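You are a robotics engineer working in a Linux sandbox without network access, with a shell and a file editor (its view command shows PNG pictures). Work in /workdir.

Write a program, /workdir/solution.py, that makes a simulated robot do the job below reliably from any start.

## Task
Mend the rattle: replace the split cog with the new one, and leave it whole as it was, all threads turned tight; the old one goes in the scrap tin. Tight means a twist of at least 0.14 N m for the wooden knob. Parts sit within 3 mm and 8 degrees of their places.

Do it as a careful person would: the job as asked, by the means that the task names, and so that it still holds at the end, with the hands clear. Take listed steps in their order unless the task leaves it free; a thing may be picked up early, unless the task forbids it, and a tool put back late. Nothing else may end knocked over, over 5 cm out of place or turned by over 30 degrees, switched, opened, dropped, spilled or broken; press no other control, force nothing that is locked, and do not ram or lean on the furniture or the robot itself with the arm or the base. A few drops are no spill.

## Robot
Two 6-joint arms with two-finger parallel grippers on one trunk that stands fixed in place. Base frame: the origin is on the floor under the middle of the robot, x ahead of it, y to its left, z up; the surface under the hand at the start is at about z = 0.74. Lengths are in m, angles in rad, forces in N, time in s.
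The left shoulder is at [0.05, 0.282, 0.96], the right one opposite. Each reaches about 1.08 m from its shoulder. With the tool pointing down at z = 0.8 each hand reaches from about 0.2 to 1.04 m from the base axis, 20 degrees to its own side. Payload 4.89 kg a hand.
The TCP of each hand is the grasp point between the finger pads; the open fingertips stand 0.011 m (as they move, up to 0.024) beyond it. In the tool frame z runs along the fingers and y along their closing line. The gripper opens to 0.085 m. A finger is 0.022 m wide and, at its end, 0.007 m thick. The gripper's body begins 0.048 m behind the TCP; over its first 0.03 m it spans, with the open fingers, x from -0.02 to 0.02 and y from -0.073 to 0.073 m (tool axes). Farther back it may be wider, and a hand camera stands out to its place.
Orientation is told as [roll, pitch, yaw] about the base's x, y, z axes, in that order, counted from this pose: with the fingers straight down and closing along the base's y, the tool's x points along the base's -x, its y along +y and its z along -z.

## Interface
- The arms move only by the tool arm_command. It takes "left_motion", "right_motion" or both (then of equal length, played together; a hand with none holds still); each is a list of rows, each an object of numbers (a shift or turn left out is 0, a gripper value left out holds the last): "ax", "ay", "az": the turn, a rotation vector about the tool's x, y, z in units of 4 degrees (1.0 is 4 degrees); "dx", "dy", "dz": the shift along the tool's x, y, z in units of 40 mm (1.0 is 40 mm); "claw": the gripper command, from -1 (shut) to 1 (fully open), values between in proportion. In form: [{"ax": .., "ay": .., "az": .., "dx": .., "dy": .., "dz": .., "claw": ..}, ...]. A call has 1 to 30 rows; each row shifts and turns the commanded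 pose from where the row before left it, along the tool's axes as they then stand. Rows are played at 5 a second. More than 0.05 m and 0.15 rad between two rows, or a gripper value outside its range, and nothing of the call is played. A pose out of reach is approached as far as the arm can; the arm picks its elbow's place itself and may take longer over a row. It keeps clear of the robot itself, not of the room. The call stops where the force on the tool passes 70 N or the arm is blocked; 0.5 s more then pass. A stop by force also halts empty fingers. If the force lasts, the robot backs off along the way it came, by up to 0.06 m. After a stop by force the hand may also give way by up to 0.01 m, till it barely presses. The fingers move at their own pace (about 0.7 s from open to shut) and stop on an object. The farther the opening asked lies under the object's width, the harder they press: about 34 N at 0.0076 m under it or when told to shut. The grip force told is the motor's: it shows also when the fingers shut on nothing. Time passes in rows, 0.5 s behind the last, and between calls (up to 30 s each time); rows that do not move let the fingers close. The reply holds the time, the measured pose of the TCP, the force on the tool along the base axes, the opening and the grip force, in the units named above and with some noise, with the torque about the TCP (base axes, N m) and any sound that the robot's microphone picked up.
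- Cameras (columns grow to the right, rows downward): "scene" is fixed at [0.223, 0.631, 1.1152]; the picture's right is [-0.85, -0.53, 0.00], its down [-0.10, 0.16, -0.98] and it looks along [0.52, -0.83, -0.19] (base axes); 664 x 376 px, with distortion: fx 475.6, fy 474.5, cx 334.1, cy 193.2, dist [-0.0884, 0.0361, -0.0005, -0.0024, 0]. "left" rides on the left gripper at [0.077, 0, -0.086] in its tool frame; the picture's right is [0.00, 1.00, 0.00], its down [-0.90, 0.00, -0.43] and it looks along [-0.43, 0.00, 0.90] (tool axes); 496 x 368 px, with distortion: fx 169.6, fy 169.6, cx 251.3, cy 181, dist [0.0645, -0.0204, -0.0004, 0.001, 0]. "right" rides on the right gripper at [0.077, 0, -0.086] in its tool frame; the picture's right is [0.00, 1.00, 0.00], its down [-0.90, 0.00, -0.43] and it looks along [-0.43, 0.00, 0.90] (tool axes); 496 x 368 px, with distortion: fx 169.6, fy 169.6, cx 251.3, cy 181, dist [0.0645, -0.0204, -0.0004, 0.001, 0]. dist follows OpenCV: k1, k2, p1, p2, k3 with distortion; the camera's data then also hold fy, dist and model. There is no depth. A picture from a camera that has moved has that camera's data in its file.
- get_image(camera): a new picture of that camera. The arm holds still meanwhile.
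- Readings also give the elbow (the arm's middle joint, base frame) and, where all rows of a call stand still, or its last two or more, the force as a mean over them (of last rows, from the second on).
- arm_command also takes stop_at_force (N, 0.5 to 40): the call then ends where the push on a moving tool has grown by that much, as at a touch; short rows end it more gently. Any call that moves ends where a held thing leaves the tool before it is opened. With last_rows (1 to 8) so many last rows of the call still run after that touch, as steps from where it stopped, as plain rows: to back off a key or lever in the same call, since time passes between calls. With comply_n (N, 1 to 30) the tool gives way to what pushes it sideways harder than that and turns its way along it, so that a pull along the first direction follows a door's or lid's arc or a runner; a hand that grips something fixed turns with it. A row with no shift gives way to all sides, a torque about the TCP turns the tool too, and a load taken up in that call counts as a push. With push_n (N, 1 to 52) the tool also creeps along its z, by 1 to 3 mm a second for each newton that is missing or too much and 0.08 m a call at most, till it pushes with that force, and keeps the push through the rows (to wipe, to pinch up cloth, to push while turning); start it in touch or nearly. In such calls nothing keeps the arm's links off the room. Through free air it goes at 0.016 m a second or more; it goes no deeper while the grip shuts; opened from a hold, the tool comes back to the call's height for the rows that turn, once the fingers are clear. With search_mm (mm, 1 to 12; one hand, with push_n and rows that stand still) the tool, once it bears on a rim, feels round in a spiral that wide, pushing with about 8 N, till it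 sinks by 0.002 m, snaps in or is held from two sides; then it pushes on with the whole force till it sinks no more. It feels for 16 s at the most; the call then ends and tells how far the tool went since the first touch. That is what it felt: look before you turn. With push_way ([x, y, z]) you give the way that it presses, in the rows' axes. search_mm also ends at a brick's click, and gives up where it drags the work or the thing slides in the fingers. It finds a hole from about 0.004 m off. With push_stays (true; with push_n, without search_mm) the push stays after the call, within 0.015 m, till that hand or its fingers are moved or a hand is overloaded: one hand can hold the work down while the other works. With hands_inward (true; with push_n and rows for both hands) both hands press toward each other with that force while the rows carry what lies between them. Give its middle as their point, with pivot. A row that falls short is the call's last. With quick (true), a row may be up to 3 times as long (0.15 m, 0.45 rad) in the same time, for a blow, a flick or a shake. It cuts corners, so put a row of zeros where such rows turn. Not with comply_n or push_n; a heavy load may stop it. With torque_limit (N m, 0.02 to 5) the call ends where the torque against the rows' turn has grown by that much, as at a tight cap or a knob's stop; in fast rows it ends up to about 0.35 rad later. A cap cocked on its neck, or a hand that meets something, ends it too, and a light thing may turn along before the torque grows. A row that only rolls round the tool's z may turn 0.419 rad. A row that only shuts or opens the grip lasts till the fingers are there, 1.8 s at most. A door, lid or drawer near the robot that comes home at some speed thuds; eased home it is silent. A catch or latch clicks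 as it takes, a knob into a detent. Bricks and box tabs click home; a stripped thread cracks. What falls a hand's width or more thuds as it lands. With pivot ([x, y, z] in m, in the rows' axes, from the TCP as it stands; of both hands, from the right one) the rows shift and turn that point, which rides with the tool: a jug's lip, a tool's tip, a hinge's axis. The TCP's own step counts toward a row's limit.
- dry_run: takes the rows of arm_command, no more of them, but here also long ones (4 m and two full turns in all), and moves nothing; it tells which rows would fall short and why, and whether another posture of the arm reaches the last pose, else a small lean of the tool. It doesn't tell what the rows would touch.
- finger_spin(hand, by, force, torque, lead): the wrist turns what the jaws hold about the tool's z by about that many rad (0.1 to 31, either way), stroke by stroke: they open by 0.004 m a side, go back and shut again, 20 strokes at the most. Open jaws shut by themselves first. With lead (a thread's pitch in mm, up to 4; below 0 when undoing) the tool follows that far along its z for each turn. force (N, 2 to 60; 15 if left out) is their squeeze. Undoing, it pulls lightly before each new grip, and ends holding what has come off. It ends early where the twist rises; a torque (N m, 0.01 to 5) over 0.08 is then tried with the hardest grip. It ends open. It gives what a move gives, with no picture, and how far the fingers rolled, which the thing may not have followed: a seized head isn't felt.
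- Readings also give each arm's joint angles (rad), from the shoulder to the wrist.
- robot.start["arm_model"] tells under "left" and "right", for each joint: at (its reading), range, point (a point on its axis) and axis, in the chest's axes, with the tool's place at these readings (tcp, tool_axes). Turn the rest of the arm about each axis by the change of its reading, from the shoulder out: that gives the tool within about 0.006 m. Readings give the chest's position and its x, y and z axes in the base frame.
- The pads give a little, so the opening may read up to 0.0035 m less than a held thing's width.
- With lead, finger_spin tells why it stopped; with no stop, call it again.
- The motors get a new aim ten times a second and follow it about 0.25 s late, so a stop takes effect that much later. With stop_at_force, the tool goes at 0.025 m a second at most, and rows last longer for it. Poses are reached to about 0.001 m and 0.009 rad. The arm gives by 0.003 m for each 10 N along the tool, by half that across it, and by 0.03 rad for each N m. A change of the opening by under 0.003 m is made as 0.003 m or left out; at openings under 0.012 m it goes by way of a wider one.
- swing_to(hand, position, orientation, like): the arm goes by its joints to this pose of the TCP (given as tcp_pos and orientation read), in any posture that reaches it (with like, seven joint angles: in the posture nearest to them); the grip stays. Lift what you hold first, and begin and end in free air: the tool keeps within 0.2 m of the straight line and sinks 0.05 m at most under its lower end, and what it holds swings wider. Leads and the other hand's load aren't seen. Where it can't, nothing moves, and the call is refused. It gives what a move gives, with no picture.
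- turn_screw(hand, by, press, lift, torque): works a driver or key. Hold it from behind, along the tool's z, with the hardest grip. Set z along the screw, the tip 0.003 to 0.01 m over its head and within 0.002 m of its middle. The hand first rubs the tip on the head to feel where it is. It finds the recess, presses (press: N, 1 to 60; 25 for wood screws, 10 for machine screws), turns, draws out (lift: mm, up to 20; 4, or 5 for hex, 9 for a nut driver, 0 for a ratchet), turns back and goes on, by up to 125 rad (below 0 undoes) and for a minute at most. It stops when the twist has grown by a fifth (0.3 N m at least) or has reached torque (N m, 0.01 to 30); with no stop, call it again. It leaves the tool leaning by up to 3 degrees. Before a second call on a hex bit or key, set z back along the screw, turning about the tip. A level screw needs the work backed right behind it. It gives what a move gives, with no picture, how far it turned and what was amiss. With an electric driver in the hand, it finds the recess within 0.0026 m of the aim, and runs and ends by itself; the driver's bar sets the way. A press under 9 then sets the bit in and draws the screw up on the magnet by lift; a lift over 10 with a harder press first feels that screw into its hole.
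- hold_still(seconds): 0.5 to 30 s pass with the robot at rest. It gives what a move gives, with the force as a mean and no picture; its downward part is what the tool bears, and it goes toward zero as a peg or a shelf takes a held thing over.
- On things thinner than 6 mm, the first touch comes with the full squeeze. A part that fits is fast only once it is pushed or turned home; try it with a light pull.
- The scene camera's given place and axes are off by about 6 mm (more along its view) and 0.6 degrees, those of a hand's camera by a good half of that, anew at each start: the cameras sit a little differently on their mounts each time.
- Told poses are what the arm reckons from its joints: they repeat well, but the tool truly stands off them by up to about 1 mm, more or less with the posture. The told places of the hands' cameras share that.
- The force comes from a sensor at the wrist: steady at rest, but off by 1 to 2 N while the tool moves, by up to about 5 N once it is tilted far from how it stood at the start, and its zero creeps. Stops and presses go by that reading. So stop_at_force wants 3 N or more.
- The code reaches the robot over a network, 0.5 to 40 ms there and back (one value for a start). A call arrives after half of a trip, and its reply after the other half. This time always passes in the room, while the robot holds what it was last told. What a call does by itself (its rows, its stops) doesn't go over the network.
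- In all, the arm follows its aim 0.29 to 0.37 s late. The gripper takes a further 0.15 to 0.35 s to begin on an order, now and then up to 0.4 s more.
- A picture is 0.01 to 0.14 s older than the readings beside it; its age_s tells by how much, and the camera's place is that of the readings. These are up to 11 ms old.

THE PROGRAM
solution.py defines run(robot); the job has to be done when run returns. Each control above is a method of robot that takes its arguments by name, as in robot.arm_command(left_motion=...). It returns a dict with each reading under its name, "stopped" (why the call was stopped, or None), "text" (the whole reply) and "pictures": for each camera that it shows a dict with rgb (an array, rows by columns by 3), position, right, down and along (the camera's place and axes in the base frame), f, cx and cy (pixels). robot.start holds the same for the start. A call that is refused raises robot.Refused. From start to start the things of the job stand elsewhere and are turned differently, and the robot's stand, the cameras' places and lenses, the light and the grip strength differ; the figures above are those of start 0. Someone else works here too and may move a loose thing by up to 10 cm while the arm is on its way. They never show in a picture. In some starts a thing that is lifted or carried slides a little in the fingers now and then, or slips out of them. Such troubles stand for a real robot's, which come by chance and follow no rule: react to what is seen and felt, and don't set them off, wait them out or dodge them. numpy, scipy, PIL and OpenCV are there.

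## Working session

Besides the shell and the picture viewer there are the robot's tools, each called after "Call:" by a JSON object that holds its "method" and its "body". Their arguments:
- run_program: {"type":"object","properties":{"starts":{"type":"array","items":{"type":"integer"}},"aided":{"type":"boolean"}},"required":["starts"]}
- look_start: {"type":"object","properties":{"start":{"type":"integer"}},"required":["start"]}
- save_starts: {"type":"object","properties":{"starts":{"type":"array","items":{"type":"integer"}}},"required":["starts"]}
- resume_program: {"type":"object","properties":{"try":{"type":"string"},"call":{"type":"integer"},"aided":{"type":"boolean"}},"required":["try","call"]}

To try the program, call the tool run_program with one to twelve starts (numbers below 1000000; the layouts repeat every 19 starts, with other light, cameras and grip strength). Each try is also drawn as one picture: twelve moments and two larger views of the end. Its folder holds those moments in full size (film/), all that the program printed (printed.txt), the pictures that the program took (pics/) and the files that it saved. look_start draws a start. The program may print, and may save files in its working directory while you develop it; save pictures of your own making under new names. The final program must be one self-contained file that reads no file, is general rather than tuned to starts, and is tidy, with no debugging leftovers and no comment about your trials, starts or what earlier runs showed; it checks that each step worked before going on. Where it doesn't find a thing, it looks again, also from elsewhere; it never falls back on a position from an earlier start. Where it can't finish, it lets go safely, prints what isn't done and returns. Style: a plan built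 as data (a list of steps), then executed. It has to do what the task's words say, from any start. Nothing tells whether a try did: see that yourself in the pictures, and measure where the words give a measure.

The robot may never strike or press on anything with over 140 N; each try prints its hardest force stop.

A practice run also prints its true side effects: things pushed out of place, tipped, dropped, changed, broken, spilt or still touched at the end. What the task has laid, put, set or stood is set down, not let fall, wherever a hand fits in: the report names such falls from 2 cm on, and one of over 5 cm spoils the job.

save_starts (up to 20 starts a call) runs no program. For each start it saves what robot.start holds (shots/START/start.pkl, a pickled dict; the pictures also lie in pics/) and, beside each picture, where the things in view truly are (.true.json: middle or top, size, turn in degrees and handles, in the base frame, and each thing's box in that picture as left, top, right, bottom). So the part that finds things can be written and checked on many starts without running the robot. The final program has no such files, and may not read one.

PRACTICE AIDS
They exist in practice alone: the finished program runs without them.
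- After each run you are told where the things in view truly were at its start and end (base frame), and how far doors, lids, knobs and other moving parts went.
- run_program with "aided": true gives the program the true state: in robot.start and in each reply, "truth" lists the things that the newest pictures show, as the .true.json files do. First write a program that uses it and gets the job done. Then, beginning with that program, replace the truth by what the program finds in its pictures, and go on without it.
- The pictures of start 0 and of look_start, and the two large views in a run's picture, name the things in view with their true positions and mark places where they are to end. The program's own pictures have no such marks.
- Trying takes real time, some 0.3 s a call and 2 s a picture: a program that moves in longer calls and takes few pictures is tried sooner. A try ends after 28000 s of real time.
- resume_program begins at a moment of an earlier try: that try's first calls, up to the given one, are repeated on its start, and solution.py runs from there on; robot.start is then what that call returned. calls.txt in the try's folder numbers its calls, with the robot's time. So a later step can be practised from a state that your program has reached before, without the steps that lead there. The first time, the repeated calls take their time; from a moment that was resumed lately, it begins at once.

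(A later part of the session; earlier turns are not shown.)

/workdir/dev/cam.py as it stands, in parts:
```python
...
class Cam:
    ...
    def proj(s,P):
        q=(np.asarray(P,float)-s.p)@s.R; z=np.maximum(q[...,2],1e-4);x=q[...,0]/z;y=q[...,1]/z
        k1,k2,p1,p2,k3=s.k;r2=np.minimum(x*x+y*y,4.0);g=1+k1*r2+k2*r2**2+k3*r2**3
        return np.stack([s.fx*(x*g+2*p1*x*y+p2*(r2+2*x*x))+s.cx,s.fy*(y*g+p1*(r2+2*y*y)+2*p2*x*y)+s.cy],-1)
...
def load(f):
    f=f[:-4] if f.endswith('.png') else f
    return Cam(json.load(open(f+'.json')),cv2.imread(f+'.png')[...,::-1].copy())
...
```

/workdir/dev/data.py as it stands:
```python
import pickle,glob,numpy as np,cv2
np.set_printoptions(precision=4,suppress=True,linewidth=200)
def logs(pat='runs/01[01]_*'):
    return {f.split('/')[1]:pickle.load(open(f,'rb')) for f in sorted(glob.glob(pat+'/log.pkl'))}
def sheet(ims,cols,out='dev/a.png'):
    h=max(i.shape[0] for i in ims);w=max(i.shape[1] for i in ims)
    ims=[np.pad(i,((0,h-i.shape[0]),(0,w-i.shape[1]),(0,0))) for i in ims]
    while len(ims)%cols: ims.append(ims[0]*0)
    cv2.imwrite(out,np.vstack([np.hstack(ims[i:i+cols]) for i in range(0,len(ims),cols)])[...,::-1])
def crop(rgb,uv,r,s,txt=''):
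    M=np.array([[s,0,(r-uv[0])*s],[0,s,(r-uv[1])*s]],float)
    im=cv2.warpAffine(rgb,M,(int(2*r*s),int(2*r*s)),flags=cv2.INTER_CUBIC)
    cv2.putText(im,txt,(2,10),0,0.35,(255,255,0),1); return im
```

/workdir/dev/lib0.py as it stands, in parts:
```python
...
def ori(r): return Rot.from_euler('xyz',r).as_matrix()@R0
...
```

View /workdir/dev/a.png

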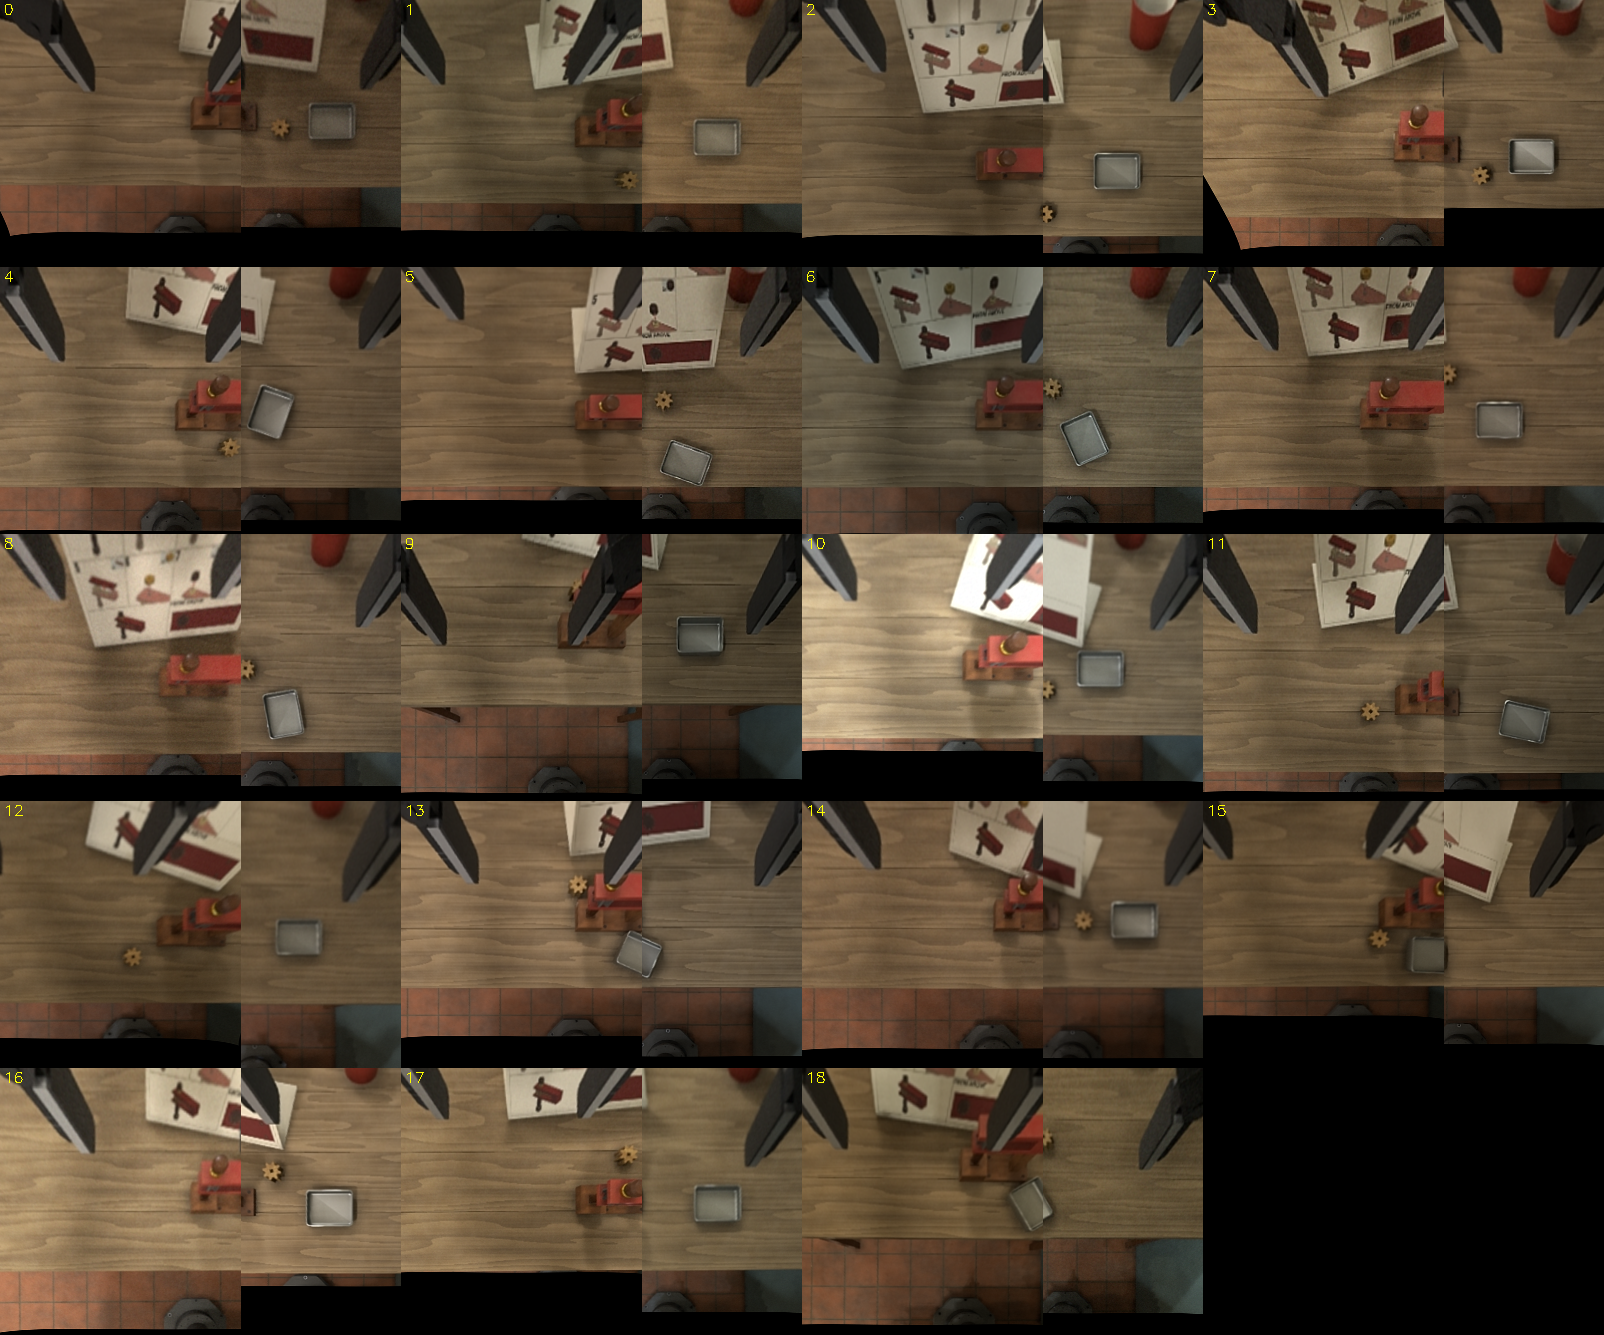

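```bash
cd /workdir; python3 - <<'E'
import sys;sys.path.insert(0,'dev')
from data import *; from lib0 import *; from cam import *
for f,p,o in [('092',[0.6495,0.1449,0.9201],[0,0,0]),('094',[0.7203,0.1452,0.9105],[0,.002,0]),('096',[0.7194,0.0501,0.9102],[.002,0,0]),('100',[0.6502,0.145,0.9191],[-0.005,-0.003,-1.576]),('102',[0.6501,0.0753,0.9202],[0.005,0.002,-1.566]),('105',[0.6497,0.1448,0.9201],[0,0,1.576]),('107',[0.651,0.2099,0.9],[-0.002,0.002,1.564])]:
    c=load('runs/004_start1/pics/%s_left'%f);R=ori(o)
    print(o,R.T@(c.p-p),R.T@c.R[:,2],R.T@c.R[:,0])
D=logs()
ims=[]
for k,L in list(D.items()):
    if k in('011_start12','011_start5','011_start18'): continue
    for tag,n,r in [('high cog','cog',28),('pregrasp cog','cog',50),('hover cog','cog',55),('hover brass collar','brass collar',36),('pregrasp brass collar','brass collar',30),('hover wooden knob','wooden knob',40),('pregrasp wooden knob','wooden knob',36),('high wooden knob','wooden knob',24)]:
        e=[e for e in L if e['tag']==tag][-1]; c=Cam(e['pic'])
        ims.append(crop(c.rgb,c.proj(e['all'][n]['centre']),r,100/r,k[4:]+' '+tag))
sheet(ims,8,'dev/c.png')
E
```

```text
[0, 0, 0] [ 0.0761  0.0003 -0.0858] [-0.4309 -0.0013  0.9024] [-0.0001  1.      0.0013]
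[0, 0.002, 0] [ 0.076   0.0005 -0.0856] [-0.4313 -0.0015  0.9022] [-0.0005  1.      0.0014]
[0.002, 0, 0] [ 0.076   0.0002 -0.0857] [-0.4316 -0.0017  0.9021] [-0.0003  1.      0.0017]
[-0.005, -0.003, -1.576] [ 0.0774  0.0011 -0.086 ] [-0.431   0.0003  0.9023] [-0.0005  1.     -0.0005]
[0.005, 0.002, -1.566] [ 0.077   0.0006 -0.0858] [-0.4324  0.0003  0.9017] [-0.001   1.     -0.0008]
[0, 0, 1.576] [ 0.0764 -0.0011 -0.0857] [-0.4297 -0.0013  0.903 ] [-0.0016  1.      0.0007]
[-0.002, 0.002, 1.564] [ 0.0767 -0.0009 -0.0855] [-0.4302  0.      0.9027] [-0.0006  1.     -0.0003]
```

View /workdir/dev/c.png

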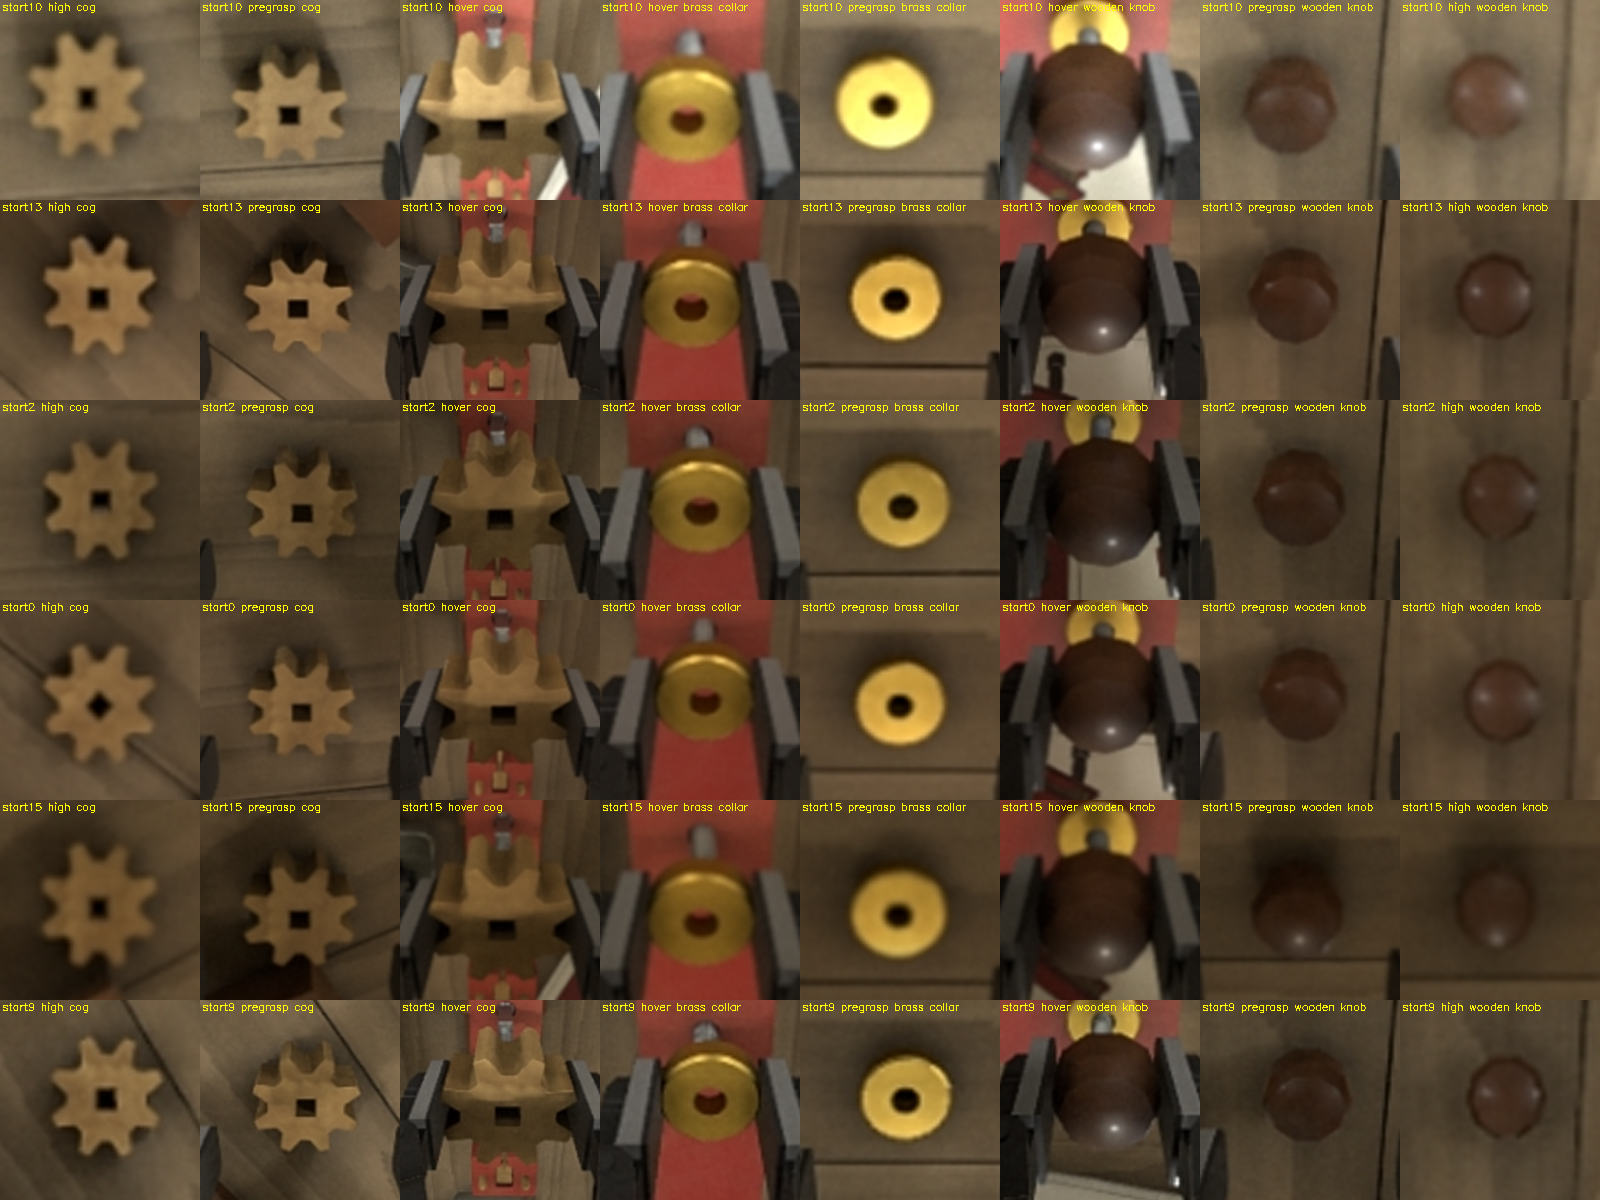

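```bash
cd /workdir; mkdir -p src; cat > src/10_geometry.py <<'E'
# ---------------------------------------------------------------- geometry

QUARTER = np.pi / 2
UP = np.array([0.0, 0.0, 1.0])
TOOL_DOWN = np.diag([-1.0, 1.0, -1.0])


class Trouble(Exception):
    """A step did not work as it should."""


class Slipped(Trouble):
    """The held part is no longer in the fingers."""


def turn(vector):
    return cv2.Rodrigues(np.asarray(vector, float))[0]


def turn_vector(matrix):
    return Rotation.from_matrix(matrix).as_rotvec()


def about_z(angle):
    return turn([0.0, 0.0, angle])


def wrap(angle, period=2 * np.pi):
    return (angle + period / 2) % period - period / 2


def flat_distance(a, b):
    return float(np.hypot(a[0] - b[0], a[1] - b[1]))


class Pose:
    """A place and an orientation; `a @ b` chains them and `pose(points)` maps points."""

    def __init__(self, p=(0, 0, 0), R=None):
        self.p = np.array(p, float)
        self.R = np.eye(3) if R is None else np.array(R, float)

    def __matmul__(self, other):
        return Pose(self(other.p), self.R @ other.R)

    def __call__(self, points):
        return np.asarray(points, float) @ self.R.T + self.p

    def inverse(self):
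        return Pose(-self.p @ self.R, self.R.T)

    def shifted(self, by):
        return Pose(self.p + by, self.R)

    def raised(self, by):
        return self.shifted(by * UP)

    def at_height(self, z):
        return self.raised(z - self.p[2])

    def nudged(self, change):
        """Shifted by change[:3] and turned by change[3:], both along the outer axes."""
        return Pose(self.p + change[:3], turn(change[3:]) @ self.R)

    @property
    def yaw(self):
        return float(np.arctan2(self.R[1, 0], self.R[0, 0]))


def upright(x, y, z, yaw=0.0):
    return Pose((x, y, z), about_z(yaw))


def tool_at(x, y, z, yaw=0.0):
    return Pose((x, y, z), about_z(yaw) @ TOOL_DOWN)


def tool_yaw(pose):
    """The tool's turn about the vertical, apart from any lean."""
    R = pose.R @ TOOL_DOWN
    return float(np.arctan2(R[1, 0] - R[0, 1], R[0, 0] + R[1, 1]))


E
cat > src/00_head.py <<'E'
"""Mend the rattle: take it apart, swap the split cog for the new one, and build it up again."""

import cv2
import numpy as np
from scipy.spatial.transform import Rotation

E
cat > src/30_view.py <<'E'
# ---------------------------------------------------------------- pictures

class Camera:
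    """What is known of one hand's camera: its mount on the tool and the table's colour in it."""

    def __init__(self, tool, picture):
        told = Pose(picture["position"], np.array([picture[k] for k in ("right", "down", "along")]).T)
        self.mount = tool.inverse() @ told
        self.mount.R = turn(turn_vector(self.mount.R))
        rgb = np.asarray(picture["rgb"], np.float32)
        self.wood = table_colour(rgb)


def table_colour(rgb):
    """The commonest colour in the middle of a picture taken over the table."""
    rows, columns = rgb.shape[:2]
    middle = cv2.blur(rgb, (5, 5))[int(0.3 * rows):int(0.6 * rows), int(0.15 * columns):int(0.85 * columns)]
    middle = middle.reshape(-1, 3) + DARK
    tint = np.log(middle[:, :2] / middle[:, 1:])
    centre = np.median(tint, axis=0)
    for _ in range(3):
        apart = np.linalg.norm(tint - centre, axis=1)
        near = apart <= np.percentile(apart, 50)
        centre = np.median(tint[near], axis=0)
    return np.median(middle[near], axis=0)


DARK = 4.0


class View:
    """One picture of a hand's camera, with the pose of the tool at that moment."""

    def __init__(self, picture, tool, opening, camera):
        self.tool, self.opening, self.camera = tool, opening, camera
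        self.focal = np.array([picture["f"], picture.get("fy", picture["f"])])
        self.centre = np.array([picture["cx"], picture["cy"]])
        self.dist = np.array(picture.get("dist", np.zeros(5)), float)
        rgb = (np.asarray(picture["rgb"], np.float32) + DARK) / camera.wood.astype(np.float32)
        self.rgb = cv2.GaussianBlur(rgb, (0, 0), 0.6)
        self.clear = self.past_gripper()

    @property
    def eye(self):
        return self.tool @ self.camera.mount

    def project(self, points, eye=None):
        q = (eye or self.eye).inverse()(points)
        depth = np.maximum(q[..., 2], 1e-4)
        x, y = q[..., 0] / depth, q[..., 1] / depth
        k1, k2, p1, p2, k3 = self.dist
        r2 = np.minimum(x * x + y * y, 3.0)
        gain = 1 + r2 * (k1 + r2 * (k2 + r2 * k3))
        return np.stack([x * gain + 2 * p1 * x * y + p2 * (r2 + 2 * x * x),
                         y * gain + 2 * p2 * x * y + p1 * (r2 + 2 * y * y)], -1) * self.focal + self.centre

    def past_gripper(self):
        """A mask of the pixels that the hand's own gripper leaves free."""
        mask = np.ones(self.rgb.shape[:2], np.float32)
        for block in gripper_blocks(self.opening):
            corners = self.project(block, self.camera.mount)
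            cv2.fillConvexPoly(mask, cv2.convexHull(np.clip(corners, -2000, 2000).round().astype(np.int32)), 0.0)
        mask[:2], mask[-2:], mask[:, :2], mask[:, -2:] = 0, 0, 0, 0
        return mask

    def colours(self, pixels):
        return sample(self.rgb, pixels)

    def shows(self, pixels):
        return sample(self.clear, pixels) > 0.99

    def sees(self, points):
        return self.shows(self.project(points))


def sample(image, pixels):
    """Interpolates an image at an array of (column, row) pairs."""
    flat = np.clip(pixels, -100, 3000).reshape(-1, 2).astype(np.float32)
    count = len(flat)
    flat = np.concatenate([flat, np.zeros((256 - count % 256, 2), np.float32)]).reshape(-1, 256, 2)
    values = cv2.remap(image, flat, None, cv2.INTER_LINEAR, borderMode=cv2.BORDER_REPLICATE)
    return values.reshape((-1,) + image.shape[2:])[:count].reshape(pixels.shape[:-1] + image.shape[2:])


def tints(rgb):
    """Redness, yellowness and lightness; all are 0 for the table's wood."""
    log = np.log(np.maximum(rgb, 1e-3))
    return log[..., 0] - log[..., 1], log[..., 1] - log[..., 2], log.mean(-1)


E
cat > dev/tmp_blocks.py <<'E'
def box(x0,x1,y0,y1,z0,z1): return np.array([(x,y,z) for x in (x0,x1) for y in (y0,y1) for z in (z0,z1)])
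def finger_length(w): return float(np.interp(w,[0.0,0.025,0.035,0.045,0.055,0.065,0.075,0.085],[.0238,.0239,.023,.0216,.0199,.0173,.0144,.0107]))
def gripper_blocks(w):
    tip=finger_length(w); h=w/2; B=[]
    for s in(-1,1):
        B.append(box(-.011,.011,s*h,s*(h+.008),tip-.038,tip))
        B.append(np.vstack([box(-.009,.009,s*(h+.007),s*(h+.012),tip-.012,tip-.012),box(-.014,.014,s*(h+.007),s*(h+.021),tip-.035,tip-.05)]))
        B.append(np.vstack([box(-.02,.02,s*(h+.001),s*(h+.032),tip-.042,tip-.05),box(-.02,.02,s*.006,s*(.064+.11*w),-.08,-.085)]))
    B.append(np.vstack([box(-.03,.03,-.018,.018,-.069,-.075),box(-.036,.036,-.04,.04,-.085,-.1)]))
    return B
E
cat > dev/env.py <<'E'
import sys,glob,os
sys.path.insert(0,'/workdir/dev')
from data import *
def build(files): return ''.join(open(f).read() for f in files)
exec(build(sorted(glob.glob('/workdir/src/[0-4]*.py'))+glob.glob('/workdir/dev/tmp_*.py')),globals())
NOM=Pose([0.077,0,-0.086],np.array([[0,1,0],[-np.cos(.4456),0,-np.sin(.4456)],[-np.sin(.4456),0,np.cos(.4456)]]).T)
def toolof(e):
    if 'tool' in e: return Pose(*e['tool'])
    c=e['pic']; R=np.array([c[k] for k in('right','down','along')]).T
    return Pose(c['position'],turn(turn_vector(R)))@NOM.inverse()
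W={'survey':.085,'calib':.085,'calib tilt':.085,'touch':.021,'before spin':.05,'open old':.085,'open bare':.085,'open new':.085,'end':.085,'over tin':.0496,'scrapped':.062}
HW={'wooden knob':.032,'brass collar':.028,'top cheek':.048,'cog':.0496,'split cog':.0496}
OW={'wooden knob':.049,'brass collar':.042,'top cheek':.064,'cog':.066}
def openof(e):
    if 'opening' in e: return e['opening']
    t=e['tag']
    if t in W: return W[t]
    for p in('grasped ','hover ','low ','seated '):
        if t.startswith(p): return HW[t[len(p):]]
    for p in('pregrasp ','high ','on rattle '):
        if t.startswith(p): return OW[t[len(p):]]
    return .03
def views(L):
    cams={}
    for e in L:
        if e['side'] not in cams: cams[e['side']]=Camera(toolof(e),e['pic'])
        e['view']=View(e['pic'],toolof(e),openof(e),cams[e['side']])
    return cams
def tpose(e,n):
    t=e['all'][n]; return upright(t['centre'][0],t['centre'][1],t['foot_top_z'][0]/2+t['foot_top_z'][1]/2,np.radians(t['yaw']))
def dots(im,uv,c0,r,s,col=(0,255,0)):
    for p in uv:
        q=((p-c0+r)*s).round().astype(int)
        if 0<=q[0]<im.shape[1] and 0<=q[1]<im.shape[0]: im[q[1],q[0]]=col
E
python3 - <<'E'
import sys;sys.path.insert(0,'dev')
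from env import *
D=logs(); ims=[]
L=D['011_start9']; views(L)
for tag in ['survey','pregrasp cog','hover top cheek','hover brass collar']:
    e=[e for e in L if e['tag']==tag][-1]; im=e['pic']['rgb'].copy()
    m=cv2.morphologyEx(e['view'].clear,cv2.MORPH_GRADIENT,np.ones((2,2)))>0
    im=np.clip(im*1.5,0,255).astype(np.uint8); im[m]=(0,255,0); ims.append(cv2.resize(im[150:],None,fx=1.5,fy=1.5))
sheet(ims,2)
for k,L in D.items(): print(k,{s:c.wood for s,c in views(L).items()})
E
```

```text
010_start10 {'right': array([103.72,  91.44,  71.76], dtype=float32), 'left': array([166.08, 145.84, 115.2 ], dtype=float32)}
010_start13 {'right': array([108.88,  93.28,  72.48], dtype=float32), 'left': array([135.2 , 110.52,  82.64], dtype=float32)}
010_start2 {'right': array([116.36,  98.32,  71.72], dtype=float32), 'left': array([109.64,  91.44,  66.88], dtype=float32)}
011_start0 {'right': array([85.52, 67.56, 47.84], dtype=float32), 'left': array([107.16,  86.24,  62.44], dtype=float32)}
011_start12 {'right': array([91.96, 75.56, 54.32], dtype=float32), 'left': array([115.24,  93.72,  65.36], dtype=float32)}
011_start15 {'right': array([105.24,  85.36,  59.72], dtype=float32), 'left': array([108.72,  87.2 ,  59.96], dtype=float32)}
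011_start18 {'right': array([110.36,  93.08,  64.56], dtype=float32), 'left': array([116.88,  94.04,  62.  ], dtype=float32)}
011_start5 {'right': array([97.36, 81.36, 59.64], dtype=float32), 'left': array([120.32,  97.12,  70.08], dtype=float32)}
011_start9 {'right': array([77.88, 67.32, 49.48], dtype=float32), 'left': array([118.48, 100.2 ,  74.64], dtype=float32)}
```

View /workdir/dev/a.png

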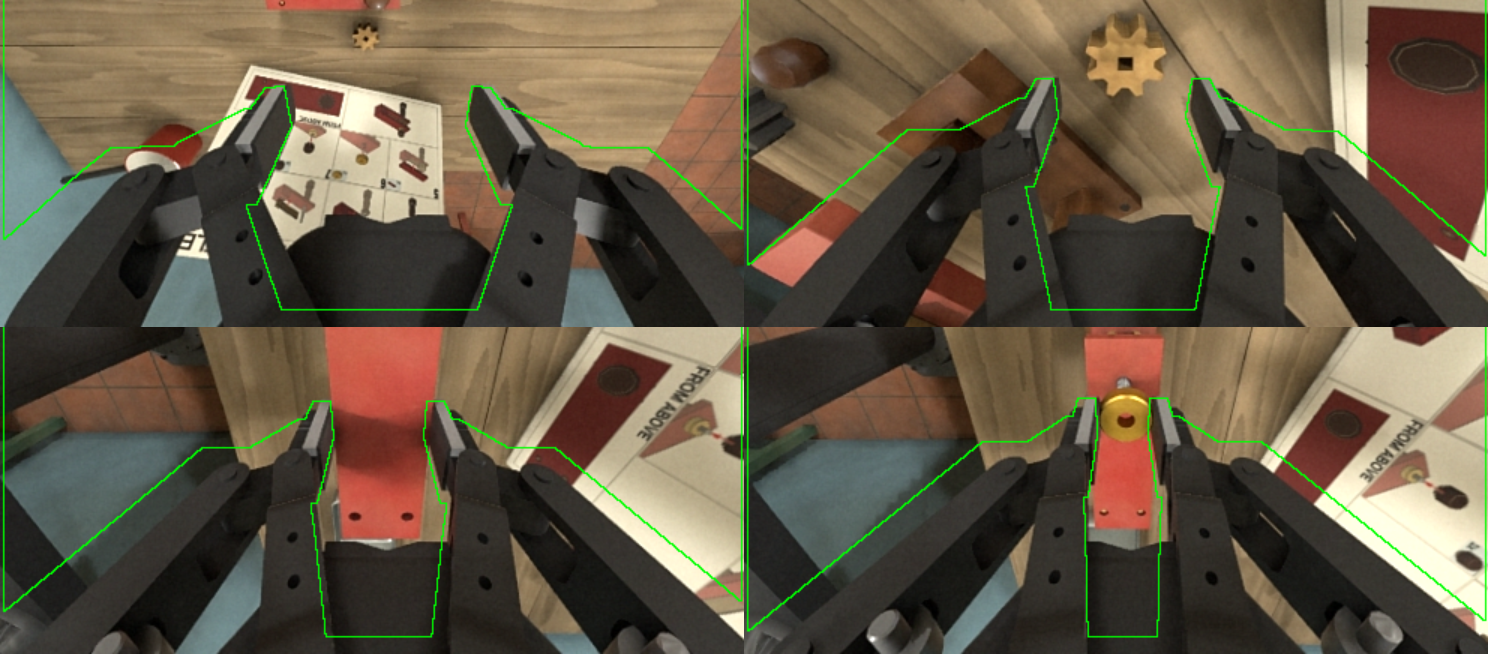

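```bash
cd /workdir; python3 - <<'E'
s=open('dev/tmp_blocks.py').read()
s=s.replace("B.append(np.vstack([box(-.03,.03,-.018,.018,-.069,-.075),box(-.036,.036,-.04,.04,-.085,-.1)]))","B.append(np.vstack([box(-.02,.02,-.018,.018,-.048,-.05),box(-.026,.026,-.03,.03,-.06,-.062),box(-.036,.036,-.04,.04,-.08,-.085)]))")
open('dev/tmp_blocks.py','w').write(s)
E
python3 - <<'E'
import sys;sys.path.insert(0,'dev')
from env import *
D=logs(); S={}
def add(k,e,P):
    v=e['view']; uv=v.project(P); uv=uv[v.shows(uv)]
    if len(uv): S.setdefault(k,[]).append(np.stack(tints(v.colours(uv)),-1))
ring=lambda r,z:np.array([(r*np.cos(a),r*np.sin(a),z) for a in np.arange(16)*np.pi/8])
for k,L in D.items():
    views(L)
    for e in L:
        t=e['tag']
        for n,r,z in[('cog',.012,.013),('brass collar',.009,.005),('wooden knob',.007,.01),('top cheek',.014,.0055),('split cog',.012,.013)]:
            for p in('high ','pregrasp ','hover '):
                if t==p+n: add(p+n,e,tpose(e,n)(ring(r,z)))
        if t=='scrapped': add('scrapped',e,tpose(e,'split cog')(ring(.012,.013)))
        if t=='survey':
            add('s cog',e,tpose(e,'cog')(ring(.011,.013))); add('s cheek',e,tpose(e,'top cheek')(ring(.012,.005)))
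            if 'scrap tin' in e['all']: add('s tin',e,tpose(e,'scrap tin')(ring(.03,-.01)))
            h=tpose(e,'rattle handle').p; add('s table',e,ring(.06,0)+[h[0]-.03,h[1]+.3,.74]); add('s floor',e,ring(.03,0)+[h[0]-.27,h[1]+.25,.74])
            if 'leaflet' in e['all']: add('s leaf',e,tpose(e,'leaflet')(np.array([(x,-.085,-.117) for x in np.arange(-.18,.18,.03)])))
        if t.startswith('pregrasp') : add('pg table',e,ring(.03,0)+[*(e['view'].tool([0.06,0,0])[:2]),.74])
for k,v in sorted(S.items()):
    v=np.vstack(v); print('%-24s'%k,len(v),*[np.round(np.percentile(v[:,i],[2,15,50,85,98]),2) for i in range(3)])
E
```

```text
high brass collar        128 [0.04 0.08 0.09 0.1  0.12] [0.17 0.54 0.62 0.69 0.83] [-0.73 -0.46 -0.37 -0.28 -0.24]
high cog                 128 [0.05 0.06 0.07 0.09 0.1 ] [0.16 0.17 0.19 0.21 0.23] [-0.3  -0.16 -0.01  0.12  0.19]
high top cheek           128 [0.58 0.61 0.64 0.66 0.68] [-0.14 -0.12 -0.11 -0.08 -0.07] [-0.43 -0.4  -0.34 -0.26 -0.24]
high wooden knob         128 [-0.    0.1   0.17  0.2   0.23] [-0.15 -0.07  0.02  0.06  0.09] [-0.79 -0.72 -0.58 -0.39 -0.12]
hover brass collar       272 [0.05 0.08 0.09 0.11 0.33] [0.35 0.59 0.68 0.74 0.81] [-0.58 -0.46 -0.27 -0.1   0.05]
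hover cog                128 [0.04 0.06 0.08 0.11 0.13] [0.17 0.18 0.25 0.3  0.35] [-0.85 -0.72 -0.5  -0.01  0.22]
hover split cog          128 [-0.13 -0.12 -0.1  -0.08 -0.03] [-0.22 -0.2  -0.14 -0.11 -0.07] [-1.21 -0.94 -0.73 -0.33 -0.03]
hover top cheek          272 [0.59 0.62 0.66 0.69 0.72] [-0.12 -0.11 -0.08 -0.04 -0.01] [-1.04 -0.86 -0.7  -0.27 -0.14]
hover wooden knob        272 [-0.11 -0.03  0.15  0.24  0.28] [-0.23 -0.18 -0.03  0.09  0.17] [-1.3  -0.98 -0.71 -0.24  0.14]
pg table                 960 [-0.01 -0.01  0.01  0.24  0.53] [-0.11 -0.04  0.01  0.04  0.1 ] [-1.02 -0.52 -0.29 -0.09  0.04]
pregrasp brass collar    272 [-0.13 -0.02  0.02  0.04  0.04] [0.25 0.42 0.51 0.55 0.57] [0.14 0.27 0.39 0.51 0.63]
pregrasp cog             160 [-0.01  0.06  0.07  0.08  0.09] [-0.02  0.14  0.17  0.2   0.23] [-0.36 -0.18 -0.05  0.1   0.18]
pregrasp top cheek       256 [0.44 0.47 0.5  0.55 0.61] [-0.2  -0.18 -0.17 -0.14 -0.12] [-0.31 -0.26 -0.19 -0.12 -0.04]
pregrasp wooden knob     272 [-0.04  0.08  0.21  0.27  0.3 ] [-0.21 -0.09  0.08  0.17  0.25] [-1.1  -0.99 -0.83 -0.52 -0.05]
s cheek                  550 [0.45 0.53 0.61 0.69 0.72] [-0.19 -0.16 -0.13 -0.09 -0.07] [-0.48 -0.31 -0.22  0.04  0.14]
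s cog                    524 [0.04 0.05 0.07 0.1  0.61] [-0.13  0.1   0.16  0.2   0.26] [-0.57 -0.15  0.02  0.17  0.27]
s floor                  177 [0.04 0.12 0.18 0.22 0.25] [-0.13 -0.06 -0.03  0.01  0.05] [-0.54 -0.46 -0.19 -0.11 -0.05]
s leaf                   225 [-0.14 -0.12 -0.09  0.03  0.38] [-0.2  -0.17 -0.15 -0.1  -0.03] [-0.7  -0.15  0.35  0.51  0.67]
s table                  431 [-0.01 -0.    0.    0.01  0.02] [-0.02 -0.01  0.    0.02  0.04] [-0.23 -0.13 -0.02  0.09  0.18]
s tin                    558 [-0.18 -0.17 -0.15 -0.13 -0.1 ] [-0.22 -0.2  -0.18 -0.15 -0.08] [-0.37 -0.07  0.02  0.25  0.57]
scrapped                 128 [-0.12 -0.12 -0.1  -0.09 -0.09] [-0.2  -0.19 -0.17 -0.15 -0.13] [-0.77 -0.63 -0.41 -0.21 -0.13]
```

```bash
cd /workdir; cat > src/35_fit.py <<'E'
# ---------------------------------------------------------------- fitting outlines to pictures

def between(value, zero, one):
    return np.clip((value - zero) / (one - zero), 0.0, 1.0)


def likeness(material, rgb):
    """From 0 to 1: how much these colours look like the material."""
    red, yellow, light = tints(rgb)
    if material == "paint":
        return between(red, 0.27, 0.42)
    if material == "brass":
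        return between(yellow, 0.26, 0.4) * between(red, 0.25, 0.17)
    if material == "boxwood":
        return between(yellow, 0.05, 0.12) * between(yellow, 0.45, 0.35) * between(red - 0.25 * yellow, 0.13, 0.08)
    if material == "walnut":
        return between(red - 0.3 * yellow, 0.05, 0.11) * between(red, 0.42, 0.34) * between(light, 0.0, -0.25)
    if material == "grey":
        return between(red + yellow, -0.12, -0.2) * between(red, -0.02, -0.06)
    if material == "paper":
        return between(red + yellow, -0.09, -0.16) * between(light, -0.25, 0.05)
    return between(np.hypot(red, 0.7 * yellow), 0.08, 0.05)


class Edges:
    """Points on a thing's edges, in its own frame, each with a step along its edge.

    Seen from above, the material lies to the left of each step. `contrast` weighs the logarithms
    of red, green and blue so that the material comes out higher than what lies beyond the edge.
    """

    def __init__(self, points, steps, contrast, weight=1.0):
        self.points, self.steps = np.array(points, float), np.array(steps, float)
        self.contrast = np.broadcast_to(np.array(contrast, float), self.points.shape).copy()
        self.weight = np.broadcast_to(np.array(weight, float), len(self.points)).copy()

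    def __add__(self, other):
        return Edges(*(np.concatenate([getattr(self, k), getattr(other, k)])
                       for k in ("points", "steps", "contrast", "weight")))

    def where(self, keep):
        return Edges(self.points[keep], self.steps[keep], self.contrast[keep], self.weight[keep])

    def in_picture(self, view, pose, eye=None):
        """Pixels of the points, and unit normals that point away from the material."""
        pixels = view.project(pose(self.points), eye)
        along = view.project(pose(self.points + 1e-4 * self.steps), eye) - pixels
        along /= np.linalg.norm(along, axis=-1, keepdims=True) + 1e-12
        return pixels, np.stack([-along[:, 1], along[:, 0]], -1)


def along_path(corners, z, spacing, contrast, weight=1.0, closed=True):
    corners = np.array(corners, float)
    points, steps = [], []
    for a, b in zip(corners if closed else corners[:-1], np.roll(corners, -1, 0)):
        length = np.linalg.norm(b - a)
        count = max(1, int(length / spacing))
        for share in (np.arange(count) + 1) / (count + 1):
            points.append([*(a + share * (b - a)), z])
            steps.append([*((b - a) / length), 0.0])
    return Edges(points, steps, contrast, weight)


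def around_circle(x, y, z, radius, count, contrast, weight=1.0, hole=False):
    angle = 2 * np.pi * (np.arange(count) + 0.5) / count
    out = np.stack([np.cos(angle), np.sin(angle), 0 * angle], -1)
    return Edges([x, y, z] + radius * out, np.cross(UP, out) * (-1 if hole else 1), contrast, weight)


def rectangle(x0, x1, y0, y1):
    return [(x0, y0), (x1, y0), (x1, y1), (x0, y1)]


EDGE_CONTRAST = 0.06


def measure_edges(view, edges, pixels, normals, reach):
    """For each point: how many pixels along its normal the edge lies, and how clear it is (0 to 1)."""
    offsets = np.arange(-reach - 1.0, reach + 1.01, 0.5)
    spots = pixels[:, None] + offsets[None, :, None] * normals[:, None]
    rgb = view.colours(spots)
    fall = rgb[:, :-2] - rgb[:, 2:]
    relative = ((fall / rgb[:, 1:-1]) * edges.contrast[:, None]).sum(-1)
    size = np.linalg.norm(fall, axis=-1)
    peak = np.zeros(size.shape, bool)
    peak[:, 1:-1] = (size[:, 1:-1] >= size[:, :-2]) & (size[:, 1:-1] > size[:, 2:])
    clarity = np.tanh(np.maximum(relative, 0) / (2 * EDGE_CONTRAST)) * peak
    best = np.argmax(clarity * np.exp(-0.5 * (offsets[1:-1] / reach) ** 2), 1).clip(1, size.shape[1] - 2)
    row = np.arange(len(best))
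    before, at, after = (size[row, best + k] for k in (-1, 0, 1))
    fine = np.clip(0.5 * (before - after) / np.minimum(before - 2 * at + after, -1e-9), -0.5, 0.5)
    shown = view.shows(pixels - 1.5 * normals) & view.shows(pixels + 1.5 * normals)
    return offsets[1:-1][best] + 0.5 * fine, clarity[row, best] * shown, shown


def fit_edges(scene, spread, reaches=(3.0, 2.0, 1.5, 1.5), start=None):
    """Finds the parameters at which a model's edges lie on those in the pictures.

    `scene(parameters)` lists (view, edges, pose of the thing, pose of the camera). The parameters
    are held toward 0 by their `spread`. Also returns the share of visible points that found an edge.
    """
    spread = np.array(spread, float)
    value = np.zeros(len(spread)) if start is None else np.array(start, float)
    support = 0.0
    for reach in reaches:
        items = scene(value)
        probes = [scene(value + 1e-5 * axis) for axis in np.eye(len(value))]
        slopes, offsets, weights, clear, visible = [], [], [], [], []
        for i, (view, edges, pose, eye) in enumerate(items):
            pixels, normals = edges.in_picture(view, pose, eye)
            offset, clarity, shown = measure_edges(view, edges, pixels, normals, reach)
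            moved = [view.project(probe[i][2](edges.points), probe[i][3]) - pixels for probe in probes]
            slopes.append(np.stack([(m * normals).sum(-1) / 1e-5 for m in moved], -1))
            offsets.append(offset)
            weights.append(clarity * edges.weight)
            clear.append(clarity)
            visible.append(shown)
        slopes, offsets, weights, clear, visible = map(np.concatenate, (slopes, offsets, weights, clear, visible))
        change = np.zeros(len(value))
        for scale in np.array([1.0, 0.5, 0.3, 0.25]) * reach:
            trust = weights / (1 + ((offsets - slopes @ change) / scale) ** 2) ** 2
            change = np.linalg.solve(slopes.T @ (slopes * trust[:, None]) + np.diag(spread ** -2.0),
                                     slopes.T @ (offsets * trust) - value / spread ** 2)
        value = value + change
        found = (np.abs(offsets - slopes @ change) < 0.8) & (clear > 0.25)
        support = found.sum() / max(visible.sum(), 0.35 * len(visible))
    return value, float(support)


def best_of(view, edges, pose, shifts, turns=(0.0,)):
    """Of all the shifts (base axes) and turns about its own z, the pose with the clearest edges."""
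    log = cv2.GaussianBlur(np.log(view.rgb), (0, 0), 0.6)
    slope_u, slope_v = (cv2.Sobel(log, cv2.CV_32F, *order, ksize=3, scale=0.125) for order in ((1, 0), (0, 1)))
    best = (-np.inf, pose)
    for angle in turns:
        turned = Pose(pose.p, pose.R @ about_z(angle))
        normals = edges.in_picture(view, turned)[1]
        pixels = view.project(turned(edges.points)[None] + shifts[:, None])
        fall = -(sample(slope_u, pixels) * normals[:, :1] + sample(slope_v, pixels) * normals[:, 1:])
        clarity = np.tanh((fall * edges.contrast).sum(-1) / (2 * EDGE_CONTRAST)) * view.shows(pixels)
        scores = clarity @ edges.weight / edges.weight.sum()
        if scores.max() > best[0]:
            best = (float(scores.max()), turned.shifted(shifts[scores.argmax()]))
    return best[1], best[0]


def lattice(reach, step, rise=0.0):
    side = np.arange(-round(reach / step), round(reach / step) + 1) * step
    heights = np.arange(-round(rise / step), round(rise / step) + 1) * step
    return np.stack(np.meshgrid(side, side, heights), -1).reshape(-1, 3)


E
cat > dev/t_cal.py <<'E'
import sys;sys.path.insert(0,'dev')
from env import *
D=logs()
RED=(1.0,-.8,0); LIGHT=(.4,.3,.3)
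def cheek_edges(x0=-.03,x1=.142,h=.024,dx=.125,dy=.016,dr=.0036):
    return along_path(rectangle(x0,x1,-h,h),.011,.003,RED)+around_circle(dx,dy,.011,dr,12,(1,0,0),hole=True)+around_circle(dx,-dy,.011,dr,12,(1,0,0),hole=True)
def calib(L,tags=('calib',),zs=.0003,verbose=False):
    es=[e for e in L if e['tag'] in tags]; cam=es[0]['view'].camera; m0=cam.mount
    t=tpose(es[0],'rattle handle'); P0=upright(t.p[0],t.p[1],.877,-QUARTER); E=cheek_edges()
    def scene(v):
        pose=P0.nudged([*v[:3],0,0,v[3]]); m=m0.nudged(v[4:])
        return [(e['view'],E,pose,e['view'].tool@m) for e in es]
    v,s=fit_edges(scene,[.005,.005,zs,.05]+[.004]*3+[.008]*3,(8,6,4,3,2,1.5,1.5))
    if verbose:
        ims=[]
        for vw,E_,pose,eye in scene(v):
            px,n=E.in_picture(vw,pose,eye); o,c,sh=measure_edges(vw,E,px,n,2)
            print(np.round([np.median(o[a:b][c[a:b]>.25]) if (c[a:b]>.25).any() else 9 for a,b in[(0,57),(57,73),(73,130),(130,146),(146,158),(158,170)]],2))
    return v,s,m0.nudged(v[4:]),P0.nudged([*v[:3],0,0,v[3]])
if __name__=='__main__':
  for k,L in D.items():
    views(L)
    for tags,zs in[(('calib',),.0003),(('calib','calib tilt'),.005)]:
        v,s,m,P=calib(L,tags,zs,verbose=k=='011_start5' and zs>.001); print(k,np.round(v*1000,1),round(s,2))
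E
python3 dev/t_cal.py
```

```text
010_start10 [ -0.3  -1.2   0.    2.6  -0.3   1.8   6.4 -12.9  -8.3  -0.1] 0.74
010_start10 [ -0.4  -1.3   2.    4.5  -0.5   1.8   4.3 -12.4  -7.7  -1.6] 0.65
010_start13 [-0.5 -0.5 -0.  -0.2  0.3  1.6 -1.3  0.6 -4.5 -1.2] 0.75
010_start13 [-0.3 -0.5  1.5 -3.5  0.3  1.6 -2.6  0.1 -4.5  2.4] 0.67
010_start2 [-0.6  0.3  0.   3.7  0.4 -0.8  2.3 -3.8 -3.2  0.8] 0.75
010_start2 [-0.5  0.3  0.9  1.1  0.3 -0.8  1.4 -4.5 -2.8  3.8] 0.66
011_start0 [ 1.1 -0.3 -0.  -2.5  1.3 -1.6 -4.9 -7.7 -0.   0.3] 0.76
011_start0 [ 1.1 -0.3  2.5 -3.1  1.3 -1.7 -7.4 -8.4 -0.4  1.3] 0.7
011_start12 [-0.7  1.  -0.  -0.3  2.1 -0.6 -2.1 -2.8  1.8  0.3] 0.74
011_start12 [-0.7  1.   0.2  0.5  2.  -0.7 -2.4 -3.9  2.  -0.2] 0.66
011_start15 [ 0.9 -0.8  0.   5.5 -1.9  0.1  5.  -4.5  8.4  1. ] 0.74
011_start15 [ 0.9 -0.8  1.3  6.1 -1.9  0.1  3.7 -4.7  8.6  0.8] 0.64
011_start18 [ 0.9  0.9 -0.  -6.5  3.6  0.7 -0.7  2.9 -6.  -1. ] 0.72
011_start18 [ 0.6  0.7  1.5 -2.2  3.5  0.5 -2.   2.7 -5.9 -5. ] 0.62
011_start5 [ 0.1  0.6  0.   1.   1.9 -2.7  3.6 -7.2 -7.4  1. ] 0.73
[ 0.29  0.   -0.08 -0.26  1.09  1.43]
[ 1.83 -0.55 -0.04 -0.52  0.56  0.5 ]
[-0.22  0.26 -0.01  0.02  1.04  1.21]
[-0.13 -0.1  -0.07 -0.29  0.48  0.5 ]
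[1.2  0.02 0.33 0.07 9.   0.49]
[1.8  0.01 0.5  0.22 0.99 1.11]
011_start5 [ 0.   0.5  0.9  0.5  2.1 -2.6  3.1 -6.9 -8.   1.9] 0.64
011_start9 [ 0.5 -1.2 -0.  -0.  -0.  -2.6 -3.1 -1.9 -5.4 -1.3] 0.75
011_start9 [ 0.4 -1.2  1.5  1.8  0.3 -2.6 -4.2 -1.6 -6.6 -3.1] 0.67
```

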